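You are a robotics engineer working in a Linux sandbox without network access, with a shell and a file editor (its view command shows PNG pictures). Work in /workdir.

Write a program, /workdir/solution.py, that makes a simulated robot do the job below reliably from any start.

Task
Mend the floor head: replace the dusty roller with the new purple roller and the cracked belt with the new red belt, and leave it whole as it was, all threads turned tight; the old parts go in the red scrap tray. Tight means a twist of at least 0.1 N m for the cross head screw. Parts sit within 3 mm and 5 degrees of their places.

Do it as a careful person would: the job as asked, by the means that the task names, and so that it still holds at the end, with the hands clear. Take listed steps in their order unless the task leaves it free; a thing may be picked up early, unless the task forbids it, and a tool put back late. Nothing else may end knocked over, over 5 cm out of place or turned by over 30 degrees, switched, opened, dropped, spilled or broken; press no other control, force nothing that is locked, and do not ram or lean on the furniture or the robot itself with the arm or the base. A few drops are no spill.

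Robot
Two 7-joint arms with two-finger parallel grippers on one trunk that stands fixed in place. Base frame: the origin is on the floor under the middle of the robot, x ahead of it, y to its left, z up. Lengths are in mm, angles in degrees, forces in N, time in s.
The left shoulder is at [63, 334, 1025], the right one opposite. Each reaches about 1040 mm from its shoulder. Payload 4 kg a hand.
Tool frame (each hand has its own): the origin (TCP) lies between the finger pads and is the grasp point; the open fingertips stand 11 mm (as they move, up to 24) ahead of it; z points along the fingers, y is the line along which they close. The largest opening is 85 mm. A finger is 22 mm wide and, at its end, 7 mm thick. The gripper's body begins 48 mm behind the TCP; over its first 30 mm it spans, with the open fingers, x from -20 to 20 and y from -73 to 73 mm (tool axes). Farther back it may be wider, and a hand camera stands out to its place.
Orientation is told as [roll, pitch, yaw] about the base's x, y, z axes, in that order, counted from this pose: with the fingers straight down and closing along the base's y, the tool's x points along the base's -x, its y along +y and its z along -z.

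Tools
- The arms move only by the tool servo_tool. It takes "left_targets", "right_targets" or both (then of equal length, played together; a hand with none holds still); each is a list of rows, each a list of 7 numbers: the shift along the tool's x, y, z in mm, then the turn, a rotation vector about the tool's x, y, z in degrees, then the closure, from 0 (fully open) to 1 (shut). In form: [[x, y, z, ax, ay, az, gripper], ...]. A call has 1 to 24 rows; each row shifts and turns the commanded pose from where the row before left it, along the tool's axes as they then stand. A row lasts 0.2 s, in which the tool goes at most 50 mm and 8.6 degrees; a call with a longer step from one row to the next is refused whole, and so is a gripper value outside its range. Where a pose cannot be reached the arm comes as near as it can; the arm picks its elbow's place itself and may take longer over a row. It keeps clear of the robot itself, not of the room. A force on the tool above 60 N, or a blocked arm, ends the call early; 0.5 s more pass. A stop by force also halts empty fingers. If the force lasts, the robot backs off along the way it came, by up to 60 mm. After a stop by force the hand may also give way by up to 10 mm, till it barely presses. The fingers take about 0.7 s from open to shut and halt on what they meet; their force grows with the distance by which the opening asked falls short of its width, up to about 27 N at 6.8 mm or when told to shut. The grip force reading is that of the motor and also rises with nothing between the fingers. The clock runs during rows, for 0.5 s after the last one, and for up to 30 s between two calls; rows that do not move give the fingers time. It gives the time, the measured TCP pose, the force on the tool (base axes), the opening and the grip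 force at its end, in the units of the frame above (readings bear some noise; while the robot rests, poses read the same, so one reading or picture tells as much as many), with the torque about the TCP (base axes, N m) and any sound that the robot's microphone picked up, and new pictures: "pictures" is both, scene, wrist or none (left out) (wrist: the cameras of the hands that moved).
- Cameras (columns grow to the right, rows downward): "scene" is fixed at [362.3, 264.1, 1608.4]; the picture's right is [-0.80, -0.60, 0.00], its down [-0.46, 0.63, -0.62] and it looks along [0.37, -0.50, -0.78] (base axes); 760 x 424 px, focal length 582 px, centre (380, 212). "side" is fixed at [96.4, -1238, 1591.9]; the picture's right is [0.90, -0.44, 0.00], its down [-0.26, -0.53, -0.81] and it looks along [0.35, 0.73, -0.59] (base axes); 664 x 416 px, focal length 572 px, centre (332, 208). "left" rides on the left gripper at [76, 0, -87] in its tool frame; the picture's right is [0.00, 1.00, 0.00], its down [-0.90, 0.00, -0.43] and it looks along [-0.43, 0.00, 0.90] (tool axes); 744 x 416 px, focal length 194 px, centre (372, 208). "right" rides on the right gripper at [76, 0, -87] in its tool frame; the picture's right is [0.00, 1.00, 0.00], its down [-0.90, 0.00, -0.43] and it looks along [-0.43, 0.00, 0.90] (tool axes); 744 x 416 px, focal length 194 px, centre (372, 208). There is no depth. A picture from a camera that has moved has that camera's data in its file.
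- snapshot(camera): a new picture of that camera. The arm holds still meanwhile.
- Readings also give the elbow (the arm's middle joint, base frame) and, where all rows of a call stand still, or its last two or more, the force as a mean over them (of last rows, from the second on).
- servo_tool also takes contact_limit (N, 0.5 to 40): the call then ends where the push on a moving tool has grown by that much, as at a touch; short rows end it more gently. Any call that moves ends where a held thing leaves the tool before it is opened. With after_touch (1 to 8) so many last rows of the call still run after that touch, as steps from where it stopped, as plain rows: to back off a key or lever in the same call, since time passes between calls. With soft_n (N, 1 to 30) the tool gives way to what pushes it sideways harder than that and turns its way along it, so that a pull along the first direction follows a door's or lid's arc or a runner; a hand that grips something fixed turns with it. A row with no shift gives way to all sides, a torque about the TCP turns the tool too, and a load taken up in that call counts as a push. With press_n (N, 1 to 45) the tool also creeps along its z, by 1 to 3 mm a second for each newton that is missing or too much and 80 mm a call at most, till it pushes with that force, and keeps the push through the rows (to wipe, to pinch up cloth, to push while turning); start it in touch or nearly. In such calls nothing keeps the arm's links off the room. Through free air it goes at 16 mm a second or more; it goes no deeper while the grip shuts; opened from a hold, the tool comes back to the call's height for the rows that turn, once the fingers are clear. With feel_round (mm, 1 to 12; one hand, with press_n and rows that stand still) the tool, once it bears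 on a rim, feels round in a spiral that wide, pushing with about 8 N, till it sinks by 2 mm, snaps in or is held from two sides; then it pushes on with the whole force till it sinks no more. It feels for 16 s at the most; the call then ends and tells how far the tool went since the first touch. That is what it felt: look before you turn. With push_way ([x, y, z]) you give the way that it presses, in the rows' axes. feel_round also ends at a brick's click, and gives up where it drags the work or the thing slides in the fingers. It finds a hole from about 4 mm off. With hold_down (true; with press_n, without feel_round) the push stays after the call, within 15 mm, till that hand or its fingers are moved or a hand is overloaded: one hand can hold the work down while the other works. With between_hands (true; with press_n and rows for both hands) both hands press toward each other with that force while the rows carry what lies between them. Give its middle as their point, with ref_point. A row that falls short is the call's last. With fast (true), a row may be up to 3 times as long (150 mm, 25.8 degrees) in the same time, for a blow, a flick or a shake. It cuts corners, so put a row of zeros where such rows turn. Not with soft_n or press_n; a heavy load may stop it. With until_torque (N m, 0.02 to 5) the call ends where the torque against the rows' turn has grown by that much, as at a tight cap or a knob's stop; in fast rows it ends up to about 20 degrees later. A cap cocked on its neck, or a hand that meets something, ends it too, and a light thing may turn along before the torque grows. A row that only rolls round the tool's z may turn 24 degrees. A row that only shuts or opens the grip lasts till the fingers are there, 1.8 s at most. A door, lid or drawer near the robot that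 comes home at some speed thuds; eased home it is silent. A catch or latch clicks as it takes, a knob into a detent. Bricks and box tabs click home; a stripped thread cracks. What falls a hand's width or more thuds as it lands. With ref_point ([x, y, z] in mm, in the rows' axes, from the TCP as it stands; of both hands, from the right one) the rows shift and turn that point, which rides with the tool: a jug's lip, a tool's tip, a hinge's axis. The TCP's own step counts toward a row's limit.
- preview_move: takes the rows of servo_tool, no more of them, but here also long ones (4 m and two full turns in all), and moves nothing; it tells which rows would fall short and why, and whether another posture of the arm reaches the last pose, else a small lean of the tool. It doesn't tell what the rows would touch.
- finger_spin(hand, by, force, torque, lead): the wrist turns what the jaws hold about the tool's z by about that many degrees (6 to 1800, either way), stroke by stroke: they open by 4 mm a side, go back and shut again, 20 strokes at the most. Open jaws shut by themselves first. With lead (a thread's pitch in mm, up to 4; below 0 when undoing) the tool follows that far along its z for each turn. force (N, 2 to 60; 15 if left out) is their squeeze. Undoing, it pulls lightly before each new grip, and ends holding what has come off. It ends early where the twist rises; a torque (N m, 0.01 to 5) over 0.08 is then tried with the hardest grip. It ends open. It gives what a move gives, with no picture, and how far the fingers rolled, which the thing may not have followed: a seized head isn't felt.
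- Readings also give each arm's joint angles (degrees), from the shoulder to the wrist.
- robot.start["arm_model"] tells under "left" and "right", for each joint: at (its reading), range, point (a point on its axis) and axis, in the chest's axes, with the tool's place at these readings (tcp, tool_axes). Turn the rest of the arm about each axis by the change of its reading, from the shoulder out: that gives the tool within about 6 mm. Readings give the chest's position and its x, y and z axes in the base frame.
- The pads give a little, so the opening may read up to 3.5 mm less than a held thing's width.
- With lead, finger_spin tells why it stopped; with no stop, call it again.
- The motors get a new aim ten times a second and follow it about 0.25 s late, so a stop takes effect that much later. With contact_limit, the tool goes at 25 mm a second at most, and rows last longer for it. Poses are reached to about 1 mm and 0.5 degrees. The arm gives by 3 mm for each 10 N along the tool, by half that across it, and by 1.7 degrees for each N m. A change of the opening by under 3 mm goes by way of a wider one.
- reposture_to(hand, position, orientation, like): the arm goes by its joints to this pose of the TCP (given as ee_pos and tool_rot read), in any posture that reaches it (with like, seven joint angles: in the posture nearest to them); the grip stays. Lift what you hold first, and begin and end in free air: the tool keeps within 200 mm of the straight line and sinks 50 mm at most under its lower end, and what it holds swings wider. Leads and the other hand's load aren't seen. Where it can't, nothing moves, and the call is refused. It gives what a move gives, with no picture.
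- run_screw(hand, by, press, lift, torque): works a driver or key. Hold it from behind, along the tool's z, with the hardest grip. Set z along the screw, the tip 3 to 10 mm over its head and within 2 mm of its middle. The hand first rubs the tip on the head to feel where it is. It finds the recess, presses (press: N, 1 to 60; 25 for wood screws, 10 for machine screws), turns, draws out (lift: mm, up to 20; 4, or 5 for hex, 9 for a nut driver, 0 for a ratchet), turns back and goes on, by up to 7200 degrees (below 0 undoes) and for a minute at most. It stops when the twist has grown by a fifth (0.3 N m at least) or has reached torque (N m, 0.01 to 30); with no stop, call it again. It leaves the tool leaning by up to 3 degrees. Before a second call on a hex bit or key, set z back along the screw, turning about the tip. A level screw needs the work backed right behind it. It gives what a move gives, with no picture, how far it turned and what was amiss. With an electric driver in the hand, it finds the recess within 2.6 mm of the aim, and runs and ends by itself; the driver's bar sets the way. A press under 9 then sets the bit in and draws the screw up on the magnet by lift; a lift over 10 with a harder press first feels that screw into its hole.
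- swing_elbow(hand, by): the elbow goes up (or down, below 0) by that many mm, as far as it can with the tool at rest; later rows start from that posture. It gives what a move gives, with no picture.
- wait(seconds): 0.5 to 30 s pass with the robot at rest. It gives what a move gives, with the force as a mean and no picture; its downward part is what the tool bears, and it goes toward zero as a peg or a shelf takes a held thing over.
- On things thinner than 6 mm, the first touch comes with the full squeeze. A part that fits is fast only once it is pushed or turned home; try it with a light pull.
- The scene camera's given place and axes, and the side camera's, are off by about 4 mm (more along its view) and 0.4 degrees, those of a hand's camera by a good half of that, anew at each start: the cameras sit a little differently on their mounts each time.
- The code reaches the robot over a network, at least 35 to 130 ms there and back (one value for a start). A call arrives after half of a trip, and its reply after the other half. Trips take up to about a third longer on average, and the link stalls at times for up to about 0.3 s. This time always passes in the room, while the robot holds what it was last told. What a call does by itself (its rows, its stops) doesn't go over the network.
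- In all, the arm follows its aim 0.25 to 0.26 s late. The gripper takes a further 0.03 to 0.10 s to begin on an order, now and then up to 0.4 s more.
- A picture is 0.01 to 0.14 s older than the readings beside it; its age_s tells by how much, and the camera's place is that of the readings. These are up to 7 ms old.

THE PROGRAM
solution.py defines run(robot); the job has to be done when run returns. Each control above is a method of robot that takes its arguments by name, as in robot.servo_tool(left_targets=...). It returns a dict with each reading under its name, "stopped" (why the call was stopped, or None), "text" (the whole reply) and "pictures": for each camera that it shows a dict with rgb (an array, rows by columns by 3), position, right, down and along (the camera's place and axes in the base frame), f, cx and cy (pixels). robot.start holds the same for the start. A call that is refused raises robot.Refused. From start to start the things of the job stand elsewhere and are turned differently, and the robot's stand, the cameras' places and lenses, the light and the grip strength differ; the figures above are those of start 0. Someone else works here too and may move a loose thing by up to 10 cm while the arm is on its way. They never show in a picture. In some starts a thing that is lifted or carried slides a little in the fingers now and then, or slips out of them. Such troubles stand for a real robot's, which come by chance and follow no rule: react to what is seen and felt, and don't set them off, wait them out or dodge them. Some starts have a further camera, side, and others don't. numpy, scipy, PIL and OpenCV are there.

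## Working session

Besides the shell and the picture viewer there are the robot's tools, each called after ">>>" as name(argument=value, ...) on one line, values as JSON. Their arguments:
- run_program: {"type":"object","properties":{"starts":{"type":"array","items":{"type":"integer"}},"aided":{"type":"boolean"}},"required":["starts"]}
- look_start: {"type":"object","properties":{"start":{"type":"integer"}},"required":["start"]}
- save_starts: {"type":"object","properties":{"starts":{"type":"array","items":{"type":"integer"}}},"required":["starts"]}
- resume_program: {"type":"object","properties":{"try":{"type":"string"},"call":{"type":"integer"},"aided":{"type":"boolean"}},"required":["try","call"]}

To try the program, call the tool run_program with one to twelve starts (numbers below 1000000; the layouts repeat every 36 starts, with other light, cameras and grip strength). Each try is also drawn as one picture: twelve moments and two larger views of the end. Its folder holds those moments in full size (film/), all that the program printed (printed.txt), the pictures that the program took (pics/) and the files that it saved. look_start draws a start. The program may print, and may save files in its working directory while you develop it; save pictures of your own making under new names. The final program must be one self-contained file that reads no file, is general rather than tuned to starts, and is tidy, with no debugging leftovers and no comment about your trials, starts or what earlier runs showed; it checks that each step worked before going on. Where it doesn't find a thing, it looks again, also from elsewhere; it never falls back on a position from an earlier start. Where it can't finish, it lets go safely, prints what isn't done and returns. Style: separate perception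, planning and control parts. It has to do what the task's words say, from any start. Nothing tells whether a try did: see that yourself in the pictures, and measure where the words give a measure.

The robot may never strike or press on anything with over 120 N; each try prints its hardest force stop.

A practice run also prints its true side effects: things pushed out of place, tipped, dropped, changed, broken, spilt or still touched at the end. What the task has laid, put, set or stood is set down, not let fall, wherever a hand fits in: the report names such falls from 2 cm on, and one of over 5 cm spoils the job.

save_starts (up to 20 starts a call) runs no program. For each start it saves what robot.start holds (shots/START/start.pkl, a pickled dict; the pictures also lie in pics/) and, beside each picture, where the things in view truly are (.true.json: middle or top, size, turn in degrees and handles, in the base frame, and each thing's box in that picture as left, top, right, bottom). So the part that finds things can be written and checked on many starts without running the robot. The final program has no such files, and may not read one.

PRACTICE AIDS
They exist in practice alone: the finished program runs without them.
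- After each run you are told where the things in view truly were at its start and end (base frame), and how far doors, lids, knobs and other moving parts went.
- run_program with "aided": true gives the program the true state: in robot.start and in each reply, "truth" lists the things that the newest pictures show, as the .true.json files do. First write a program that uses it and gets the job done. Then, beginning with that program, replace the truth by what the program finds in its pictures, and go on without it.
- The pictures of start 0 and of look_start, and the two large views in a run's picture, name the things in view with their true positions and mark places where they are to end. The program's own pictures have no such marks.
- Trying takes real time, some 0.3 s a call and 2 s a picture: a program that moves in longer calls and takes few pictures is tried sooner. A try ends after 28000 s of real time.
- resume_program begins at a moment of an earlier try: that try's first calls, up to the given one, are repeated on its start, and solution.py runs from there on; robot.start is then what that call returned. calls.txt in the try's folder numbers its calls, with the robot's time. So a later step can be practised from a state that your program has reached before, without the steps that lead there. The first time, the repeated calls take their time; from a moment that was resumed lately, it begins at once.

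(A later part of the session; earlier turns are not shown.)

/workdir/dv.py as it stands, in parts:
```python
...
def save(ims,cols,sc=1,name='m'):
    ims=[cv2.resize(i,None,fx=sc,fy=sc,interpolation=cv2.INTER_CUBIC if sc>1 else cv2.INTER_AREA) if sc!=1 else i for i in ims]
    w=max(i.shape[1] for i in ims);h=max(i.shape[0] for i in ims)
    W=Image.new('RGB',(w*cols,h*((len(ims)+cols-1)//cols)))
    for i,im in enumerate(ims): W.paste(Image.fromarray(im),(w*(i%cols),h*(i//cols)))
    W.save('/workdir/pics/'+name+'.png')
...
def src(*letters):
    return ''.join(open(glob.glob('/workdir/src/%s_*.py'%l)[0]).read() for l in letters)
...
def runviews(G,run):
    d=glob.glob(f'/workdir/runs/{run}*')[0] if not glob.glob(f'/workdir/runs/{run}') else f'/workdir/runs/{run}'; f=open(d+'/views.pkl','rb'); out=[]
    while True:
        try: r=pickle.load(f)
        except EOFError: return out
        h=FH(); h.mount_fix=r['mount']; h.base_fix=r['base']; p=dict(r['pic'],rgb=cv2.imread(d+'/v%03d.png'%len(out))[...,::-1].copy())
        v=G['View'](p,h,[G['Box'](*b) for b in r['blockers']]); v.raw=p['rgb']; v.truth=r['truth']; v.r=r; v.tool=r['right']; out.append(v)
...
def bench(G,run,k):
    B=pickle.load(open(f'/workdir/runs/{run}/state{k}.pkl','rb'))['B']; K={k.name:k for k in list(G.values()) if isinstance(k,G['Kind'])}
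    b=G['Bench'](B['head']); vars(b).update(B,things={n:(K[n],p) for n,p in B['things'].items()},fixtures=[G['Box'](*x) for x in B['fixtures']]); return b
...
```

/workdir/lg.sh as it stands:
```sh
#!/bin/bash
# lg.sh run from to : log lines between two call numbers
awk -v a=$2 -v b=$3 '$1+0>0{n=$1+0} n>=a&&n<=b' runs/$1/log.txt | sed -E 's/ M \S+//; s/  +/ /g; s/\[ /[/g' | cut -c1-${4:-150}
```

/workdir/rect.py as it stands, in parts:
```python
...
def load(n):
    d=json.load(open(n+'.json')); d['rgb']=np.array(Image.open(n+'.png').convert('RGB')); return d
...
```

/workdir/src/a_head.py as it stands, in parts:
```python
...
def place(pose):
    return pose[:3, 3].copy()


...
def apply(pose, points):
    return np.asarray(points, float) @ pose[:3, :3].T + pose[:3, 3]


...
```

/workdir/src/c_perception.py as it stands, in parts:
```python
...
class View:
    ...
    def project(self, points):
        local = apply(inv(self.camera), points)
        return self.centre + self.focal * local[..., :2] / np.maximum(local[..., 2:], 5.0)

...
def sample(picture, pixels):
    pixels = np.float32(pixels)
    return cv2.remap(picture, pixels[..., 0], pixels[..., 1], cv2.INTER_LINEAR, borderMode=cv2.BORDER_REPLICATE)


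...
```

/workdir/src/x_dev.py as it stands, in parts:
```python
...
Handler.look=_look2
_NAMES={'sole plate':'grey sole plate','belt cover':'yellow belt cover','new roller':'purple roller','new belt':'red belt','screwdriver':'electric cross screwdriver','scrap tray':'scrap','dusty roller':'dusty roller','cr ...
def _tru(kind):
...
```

```bash
cd /workdir; cat > x.py <<'E'
import pickle,glob,numpy as np
n=0
for f in sorted(glob.glob('shots/*/start.pkl'),key=lambda f:int(f.split('/')[1])):
    d=pickle.load(open(f,'rb')); r=np.int32(d['right_joint angles']); l=np.int32(d['left_joint angles']); n+=1
    if np.abs(r-[15,22,50,85,-15,80,-143]).max()>30 or np.abs(l-[33,22,-12,80,5,78,133]).max()>30 or '/60/' in f: print(f.split('/')[1],r,np.int32(d['right_ee_pos']),np.int32(d['right_tool_rot']),l,np.int32(d['left_ee_pos']))
print(n)
E
python x.py
```

```text
6 [  49   24   78   92  -24   83 -148] [ 454 -357 1055] [0 0 0] [ 26  28 -16  78   8  73 137] [458  33 998]
8 [   1   33   45   76  -23   79 -135] [ 520 -543 1005] [0 0 0] [ 26  38 -15  44   9  98 143] [ 542   25 1088]
10 [  24   30   57   79  -25   83 -147] [ 531 -407 1033] [0 0 0] [ 25  38 -15  47   9  95 143] [ 542   27 1075]
14 [  -1   33   37   75  -19   77 -142] [ 539 -524  995] [0 0 0] [ 20  42 -22  46  14  92 143] [ 576   45 1043]
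16 [118 -33  81  91  33  93 143] [ 426 -337 1092] [0 0 0] [ 42  22  -4  89   1  68 133] [376  11 989]
25 [  26   22   58   90  -19   77 -145] [ 471 -430 1032] [0 0 0] [ 25  41 -22  43  15  96 138] [ 543    2 1068]
30 [  -8   29   31   81  -15   73 -138] [ 493 -561  992] [0 0 0] [ 37  43   3  34  -2 101 144] [ 542  -26 1080]
38 [  29   25   52   85  -20   79 -155] [ 509 -365 1031] [0 0 0] [ 22  38 -22  47  13  95 141] [ 541   37 1081]
60 [113 -37  75  96  36  94 141] [ 409 -357 1079] [0 0 0] [ 27  41 -16  44  11  95 140] [ 543    0 1063]
62 [   9   35   50   79  -27   77 -139] [ 541 -490  986] [0 0 0] [ 25  39 -18  45  11  96 141] [ 543   17 1073]
52
```

```bash
cd /workdir; cat > x.py <<'E'
from dv import *
G={}; exec(src(*'abcd'),G)
ims=[]
for r in ('047_start38','047_start51'):
    V=runviews(G,r); last=None
    for i,v in enumerate(V):
        s=sorted([tuple(map(int,t['centre']))+(t.get('tilt'),) for t in v.truth if t['name']=='cross head screw'])
        p=[(t['centre'],t['tilt'],t['size']) for t in v.truth if 'sole' in t['name']]
        if i>24 and len(s)>=3 and s!=last: print(r[-2:],i,p,s); last=s; k=i
    print([t['size'] for t in V[k].truth if t['name']=='cross head screw'][0])
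    c=np.int32(V[k].project(np.array([[650,110,725.]]))[0]); ims.append(V[k].raw[:,max(c[0]-150,0):c[0]+150])
save(ims,2,1.5)
E
python x.py;  ./lg.sh 047_start38 114 121 150
```

```text
38 25 [([685.0, -263.0, 786.0], 0, [210.0, 136.0, 22.0])] [(693, -354, 786, 0), (693, -188, 786, 0), (741, -340, 786, 0), (741, -205, 786, 0)]
38 27 [([687.0, -263.0, 816.0], 0, [210.0, 136.0, 22.0])] [(694, -354, 811, 0), (694, -188, 811, 0), (742, -340, 811, 0), (742, -205, 811, 0)]
38 28 [([638.0, 82.0, 730.0], 4, [210.0, 136.0, 22.0])] [(563, 89, 726, 0), (587, 158, 722, 131), (726, 169, 724, 71), (729, 91, 726, 0)]
[11.0, 11.0, 13.0]
51 25 [([685.0, -263.0, 786.0], 0, [210.0, 136.0, 22.0])] [(693, -355, 786, 0), (693, -189, 786, 0), (741, -340, 786, 0), (741, -205, 786, 0)]
51 26 [([687.0, -263.0, 816.0], 0, [210.0, 136.0, 22.0])] [(694, -354, 811, 0), (694, -188, 811, 0), (742, -340, 812, 0), (742, -205, 812, 0)]
51 27 [([636.0, 71.0, 730.0], 4, [210.0, 136.0, 22.0])] [(561, 79, 727, 13), (579, 128, 726, 36), (707, 158, 721, 133), (727, 78, 726, 0)]
[11.0, 11.0, 13.0]
114 r 1 763,-298.1,868.9 -1,-2.6,20.1 F -0.3,0,0.2 w 31.6 
115 r 12 717.1,-270.4,885.6 0.2,-0.2,89.9 F 0.3,-0.4,-0.1 w 31.6 
116 VIEW 26 right
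117 r 8 c 716.3,-270,853 0.2,-0.2,89.9 F -0.6,-0.1,-0.1 w 31.6 
118 r 5 c 716.1,-270.6,836.8 0.2,-0.2,89.9 F -0.7,0.1,0.1 w 31.6 
119 r 7 c 717,-270.9,808.6 0.2,-0.2,89.9 F -0.1,0.1,-0.4 w 31.6 
120 r 2 715.7,-270.7,808.3 0.1,0.1,89.9 F -3.3,1.1,1.6 w 16.2 
121 r 10 c 716.9,-270.8,838.2 -0.1,0.1,89.9 F 0.5,0.6,-1.3 w 16.2 
```

View /workdir/pics/m.png

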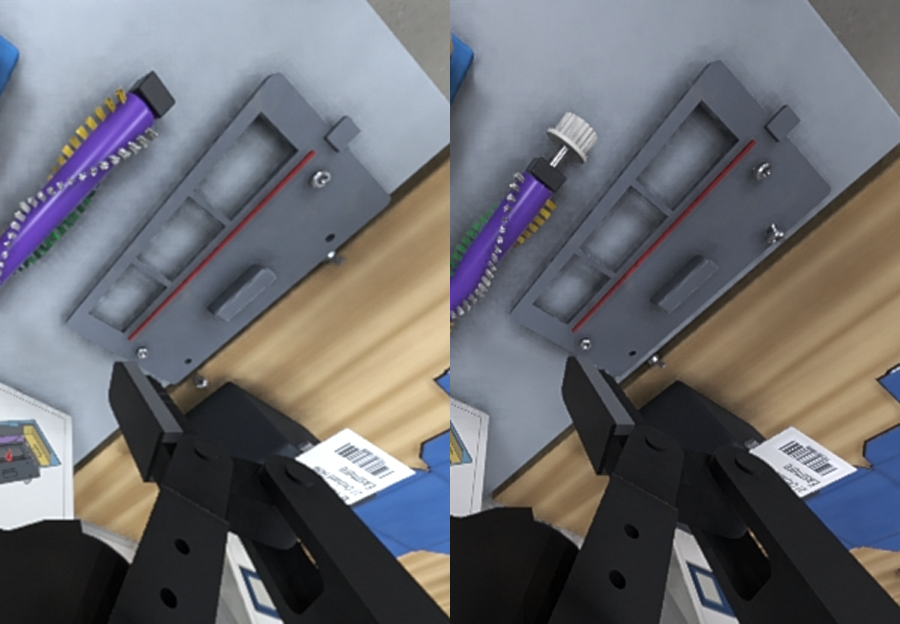

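```bash
cd /workdir; grep -l run_screw runs/*/calls.txt | tr '\n' ' '; grep -il "magnet" runs/*/printed.txt t*.py lib0.py | tr '\n' ' '; echo; ./lg.sh 047_start36 44 58 170; head -c 1500 runs/004*/printed.txt
```

```text
runs/005_start26/calls.txt 
44 r 18 620.2,-147.2,939.1 -0.2,-55.1,0.1 F 1.1,-0.5,-3.6 w 42.1 
45 VIEW 15 right
TIP [624.6 -146.4 800.5] [0.1 0.2 -0.1] | T [625, -147, 850] [624, -147, 801] [0.01, 0, 1]
46 r 11 688.8,-355.7,940 -0.1,-55.1,0 F 0.6,0.6,-2.4 w 42.1 
47 r 4 c 688.8,-355,933.8 -0.2,-55,0.1 F -0.9,0.3,-3.3 w 42.1 
48 r 4 c 688.9,-354.2,930 -0.2,-55.1,0.1 F 0.1,0.4,-2.6 w 42.1 
49 r 8 c 688.6,-355.1,923.4 0,-55.1,-0.1 F -1,0.7,-3.9 w 42.1 row 5: touch
50 r 7 pp 689.4,-354.6,924.3 0.1,-55.6,0 F -1.3,1.6,7.5 w 42.1 
51 r 7 pp 689.5,-354.8,926.3 0.2,-55.6,-0.2 F -1.5,1.4,8.8 w 42.1 
52 r 7 pp 689.8,-354.7,927.6 0.1,-55.7,-0.1 F -1.4,0.5,7.3 w 42.1 
53 r 7 pp 689.5,-354.6,927.6 0,-55.8,0 F -0.9,0.7,4.9 w 42.1 
heights [-2.3 -0.3 1. 1. ]
54 r 6 688.5,-355.9,944.2 -0.6,-55.4,0.4 F -0.8,-0.1,-2.5 w 42.1 
55 r 11 617.5,-144.9,943.5 -0.3,-55.4,0.3 F 0.5,0.2,-2.4 w 42.1 
56 VIEW 16 right
TIP [629.1 -144.8 800.2] [-0.1 -2.9 0.1] | T [626, -145, 849] [629, -145, 800] [-0.05, 0, 1]
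57 r 12 734.9,-339.1,947.2 0.2,-52.4,0.1 F -0.1,0.9,-3.2 w 42.1 
58 r 6 c 739.3,-340.1,938.8 0.1,-52.4,0.1 F 0,-0.6,-3.6 w 42.1 
mv r t 2.2 [697.8, -456.9, 990.0] [0.0, 0.0, 0.1] F [0.3, 0.5, -0.7] M [-0.02, -0.02, 0.03] w 85.5 0.0 | 
right hand would fall short: row 1 (row 1: joint 4 at its end (1 is at the shoulder); short by 103.0 mm and 0.0 degrees; no clear posture reaches the last pose from here; it does with the tool turned by [0.0, -30.0, 0.0] degrees about the base axes)
mv r t 3.8 [800.5, -461.9, 986.0] [-0.2, -21.9, -0.1] F [-0.3, -0.4, 0.1] M [-0.01, 0.01, 0.0] w 85.5 0.1 | 
mv r t 5.3 [831.0, -460.6, 912.3] [0.2, -22.2, 0.3] F [0.2, -0.4, 0.0] M [-0.02, 0.03, 0.01] w 85.5 0.0 | 
grip r t 7.6 [830.9, -460.7, 912.5] [0.1, -22.2, 0.3] F [0.1, -0.5, -0.4] M [-0.01, 0.01, -0.03] w 47.3 19.5 | 
mv r t 9.9 [829.5, -461.0, 995.9] [0.3, -21.6, -0.3] F [0.1, 0.5, -3.2] M [0.02, 0.0, 0.04] w 47.3 19.6 | 
   T {'name': 'electric cross screwdriver', 'centre': [828.0, -461.0, 962.0], 'yaw': -90.0, 'tilt': 1, 'foot_top_z': [895.0, 1030.0]}
   T {'name': 'way bar (green end pushed in: it drives in; red: o', 'centre': [833.0, -460.0, 912.0], 'axis': [-1.0, 0.01, 0.01], 'now': -5.0}
   T {'name': 'electric cross screwdriver shaft', 'centre': [827.0, -460.0, 859.0], 'axis': [0.01, 0.0, 1.0], 'pivot': [827.0, -460.0, 809.0], 'now': -0.0}
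mv r t 12.4 [693.6, -354.3, 999.9] [-0.4, -22.1, 0.0] F [0.3, 0.7, -3.2] M [0.02, -0.02, -0.04] w 47.3 19.6 | 
   T {'name': 'electric cross screwdriver', 'centre': [693.0, -355.0, 966.0], 'yaw': -90.0, 'tilt': 0, 'foot_top_z': [899.0, 1034.0]}
   T {'name': 'way bar (green e
```

```bash
cd /workdir; grep -v "^   T" runs/005*/printed.txt | cut -c1-330 | tail -12; grep "cross head" runs/005*/printed.txt | tail -5 | cut -c1-140; cat > x.py <<'E'
from dv import *
G={}; exec(src(*'abcd'),G); globals().update({k:v for k,v in G.items() if k not in('plan','bench')})
V=runviews(G,'047_start36'); b=bench(G,'047_start36',3)
print(set(t['name'] for v in V for t in v.truth if 'mailer' not in t['name']))
x,y=np.mgrid[60:-60:-.25,-100:-220:-.25]; P=apply(b.head,np.dstack([x,y,0*x-46]))
ims=[]
for i in (0,12,13,14):
    ims.append(sample(V[i].raw,V[i].project(P))); print(place(inv(b.head)@V[i].camera))
save(ims[:4],4,0.6)
E
python x.py
```

```text
rs r t 45.5 [674.1, -356.2, 968.1] [1.8, -32.5, -0.8] F [-0.2, 0.7, -4.0] M [-0.03, 0.03, -0.01] w 46.7 18.4 | turned: 0.0 / stopped: the bit has left its recess
{'electric cross screwdriver shaft', 'yellow bristle strip', 'grey sole plate', 'address label', 'way bar (green end pushed in: it drives in; red: o', 'cross head screw', 'cracked belt', 'red scrap tray', 'electric cross screwdriver', 'green bristle strip', 'leaflet', 'label feeder', 'dusty roller', 'yellow belt cover', 'red belt', 'scrap', 'purple roller'}
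[-128.92 -236.99  307.95]
[  13.36 -246.25  215.34]
[  13.12 -132.65  266.44]
[ -35.14 -190.24  108.62]
```

View /workdir/pics/m.png

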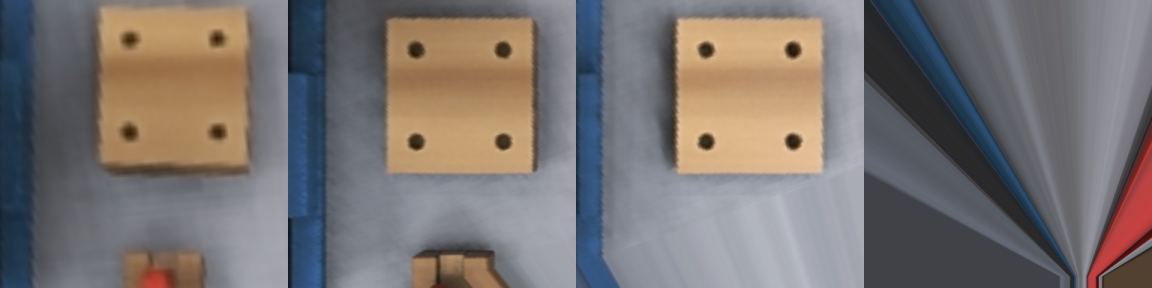

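```bash
cd /workdir; for s in 38 36 49 51; do echo $s; grep -E "^(roller|press|GAUGE new roller|SPOT new roller)" runs/047_start$s/log.txt | tail -n +3 | sed -E 's/  +/ /g; s/\[ /[/g; s/new roller//' | cut -c1-130 | awk 'NR<8||NR>20'; done; grep -E "^(put|press|seated|belt|GAUGE (sole|belt|new belt))" runs/047_start36/log.txt | sed -E 's/  +/ /g; s/\[ /[/g' | cut -c1-130
```

```text
38
SPOT  [695.3 -56.2 738.3] [-1.6 -0.8 -99.8] | T [694, -57, 738] 170.0 0
GAUGE  [646.5 -254.4 821.6] [1.1 4.9 -0.2] d [0. -2.9 0.6] [1. 5. 0.] 0.65 163 | T [647, -254, 821] -90.0 0
roller [-1.2 -0.7 26.5]
GAUGE  [648. -252.3 820.1] [1.9 0.5 0.2] d [0. -0.9 -0.1] [1.6 0.5 0.1] 0.65 162 | T [648, -251, 819] -90.0 5
roller [-0.2 1.3 31.1]
GAUGE  [647.8 -252.8 819.4] [1.7 0. 0. ] d [0. -0.1 -0.1] [1.7 -0. 0.2] 0.63 157 | T [648, -252, 819] -90.0 6
roller [-0. -1.5 28.7]
roller [-1.2 0.9 28.3]
SPOT  [706.6 -41.2 738.6] [5.5 -5.5 90. ] | T [706, -42, 739] 0.0 12
GAUGE  [649. -251.8 821.9] [-1.3 -3.8 0.3] d [-0. 0.4 1.3] [-1.3 -4. 0. ] 0.48 146 | T [649, -251, 820] -90.0 4
roller [-0.6 -0.7 28.5]
GAUGE  [648.7 -252.1 819.6] [-0.8 0.3 0.2] d [0. -0.1 0.4] [-0.6 0.5 0. ] 0.48 144 | T [648, -252, 818] -90.0 1
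roller [-0.8 1.6 31.7]
GAUGE  [647.4 -252.7 819.3] [0.2 -0.1 -0.2] d [0. 0.4 0.1] [0.2 0. -0. ] 0.48 146 | T [647, -252, 817] -90.0 2
roller [-0.6 -1. 27.7]
GAUGE  [649.1 -252.4 819. ] [0.7 0.4 -0.3] d [-0. -0.4 -0.6] [0.8 0. -0.1] 0.47 143 | T [649, -252, 818] -90.0 3
roller [1.7 0.9 32.2]
GAUGE  [647.6 -250.3 819.7] [-0.3 -0.1 -0.3] d [-0. 1.7 -0.4] [-0.4 -0.5 0. ] 0.49 146 | T [647, -252, 819] -90.0 2
roller [-1.3 0.5 20.9]
press heights  [0.5 0.7]
36
SPOT  [512.8 -278.2 737.8] [-0.8 0. 178.1] | T [513, -279, 738] 88.0 0
GAUGE  [644. -250.2 818.7] [-0.4 3.7 0.4] d [0. 1.3 1.8] [-0.8 3.5 -0. ] 0.47 144 | T [644, -250, 818] -90.0 4
roller [0.4 -0.6 22.9]
press heights  [0.7 0.7]
press heights belt cover [0.6 0.9]
press heights sole plate [-0.7 -0.5]
49
SPOT  [551.5 -297.3 742.7] [-0. 1. 0.] | T [552, -298, 743] -90.0 0
GAUGE  [646.3 -300.5 821.8] [-1.2 -2.1 -0.1] d [0. 0.9 2.5] [-1.3 -2.5 0. ] 0.49 142 | T [646, -303, 820] -90.0 1
roller [0.5 0.6 21.9]
press heights  [0. 0.1]
51
SPOT  [717.7 -46.4 738.4] [-1.9 2. 86.8] | T [717, -46, 738] -3.0 0
GAUGE  [648.2 -251.5 821. ] [-0.2 -1.5 -0.2] d [0. 1.7 2.1] [-0.7 -1.5 0. ] 0.47 133 | T [648, -252, 819] -90.0 2
roller [-0.4 0.2 21.5]
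press heights  [0.1 0.2]
GAUGE sole plate [684.3 -263.5 814.6] [-0.2 -0. 0.3] d [-0. -0.1 -0.4] [-0.2 0. -0. ] 1.00 112 | T [685, -264, 816] -90.0 0
GAUGE belt cover [684.4 -145. 822.5] [1.3 -1.4 0.4] d [-0.8 -0. 0.1] [-0. -1.8 -0. ] 0.76 91 | T [685, -146, 822] -90.0 0
press heights new roller [0.7 0.7]
GAUGE new belt [672.9 -131.3 899.4] [0.1 -2.2 0.1] d [-0.3 -0. -0.3] [0. -2. 0.] 0.80 206 | T [673, -132, 900] -90.0 5
belt [1.2 -1.3 1.1] [0.3 0.2 0.1]
seated new belt [0.7 0.2 0. ] [0. -0. 0.8] (0.7481751824817519, 205) [676, -149, 760] -89.0 0
GAUGE belt cover [683.9 -140.6 828.7] [-0.1 -1.2 0.3] d [-1.7 -0. 0.8] [-0. -1.3 0. ] 0.80 96 | T [684, -141, 828] -90.0 0
put [0.2 -0.1 1.4]
press heights belt cover [0.6 0.9]
seated belt cover [0.4 0.2 0. ] [0. -0. -0.] (0.8047058823529412, 342) [685, -146, 767] -90.0 0
GAUGE sole plate [686.2 -261.5 818.7] [0.2 0.2 0.3] d [-0. -0.1 -1.1] [0.4 0. -0. ] 0.99 113 | T [686, -262, 819] -90.0 4
put [0.1 -0.2 2.3]
press heights sole plate [-0.7 -0.5]
seated sole plate [0.4 -0.2 -0. ] [-0. 0. 0.] (1.0, 495) [685, -263, 786] -90.0 0
```

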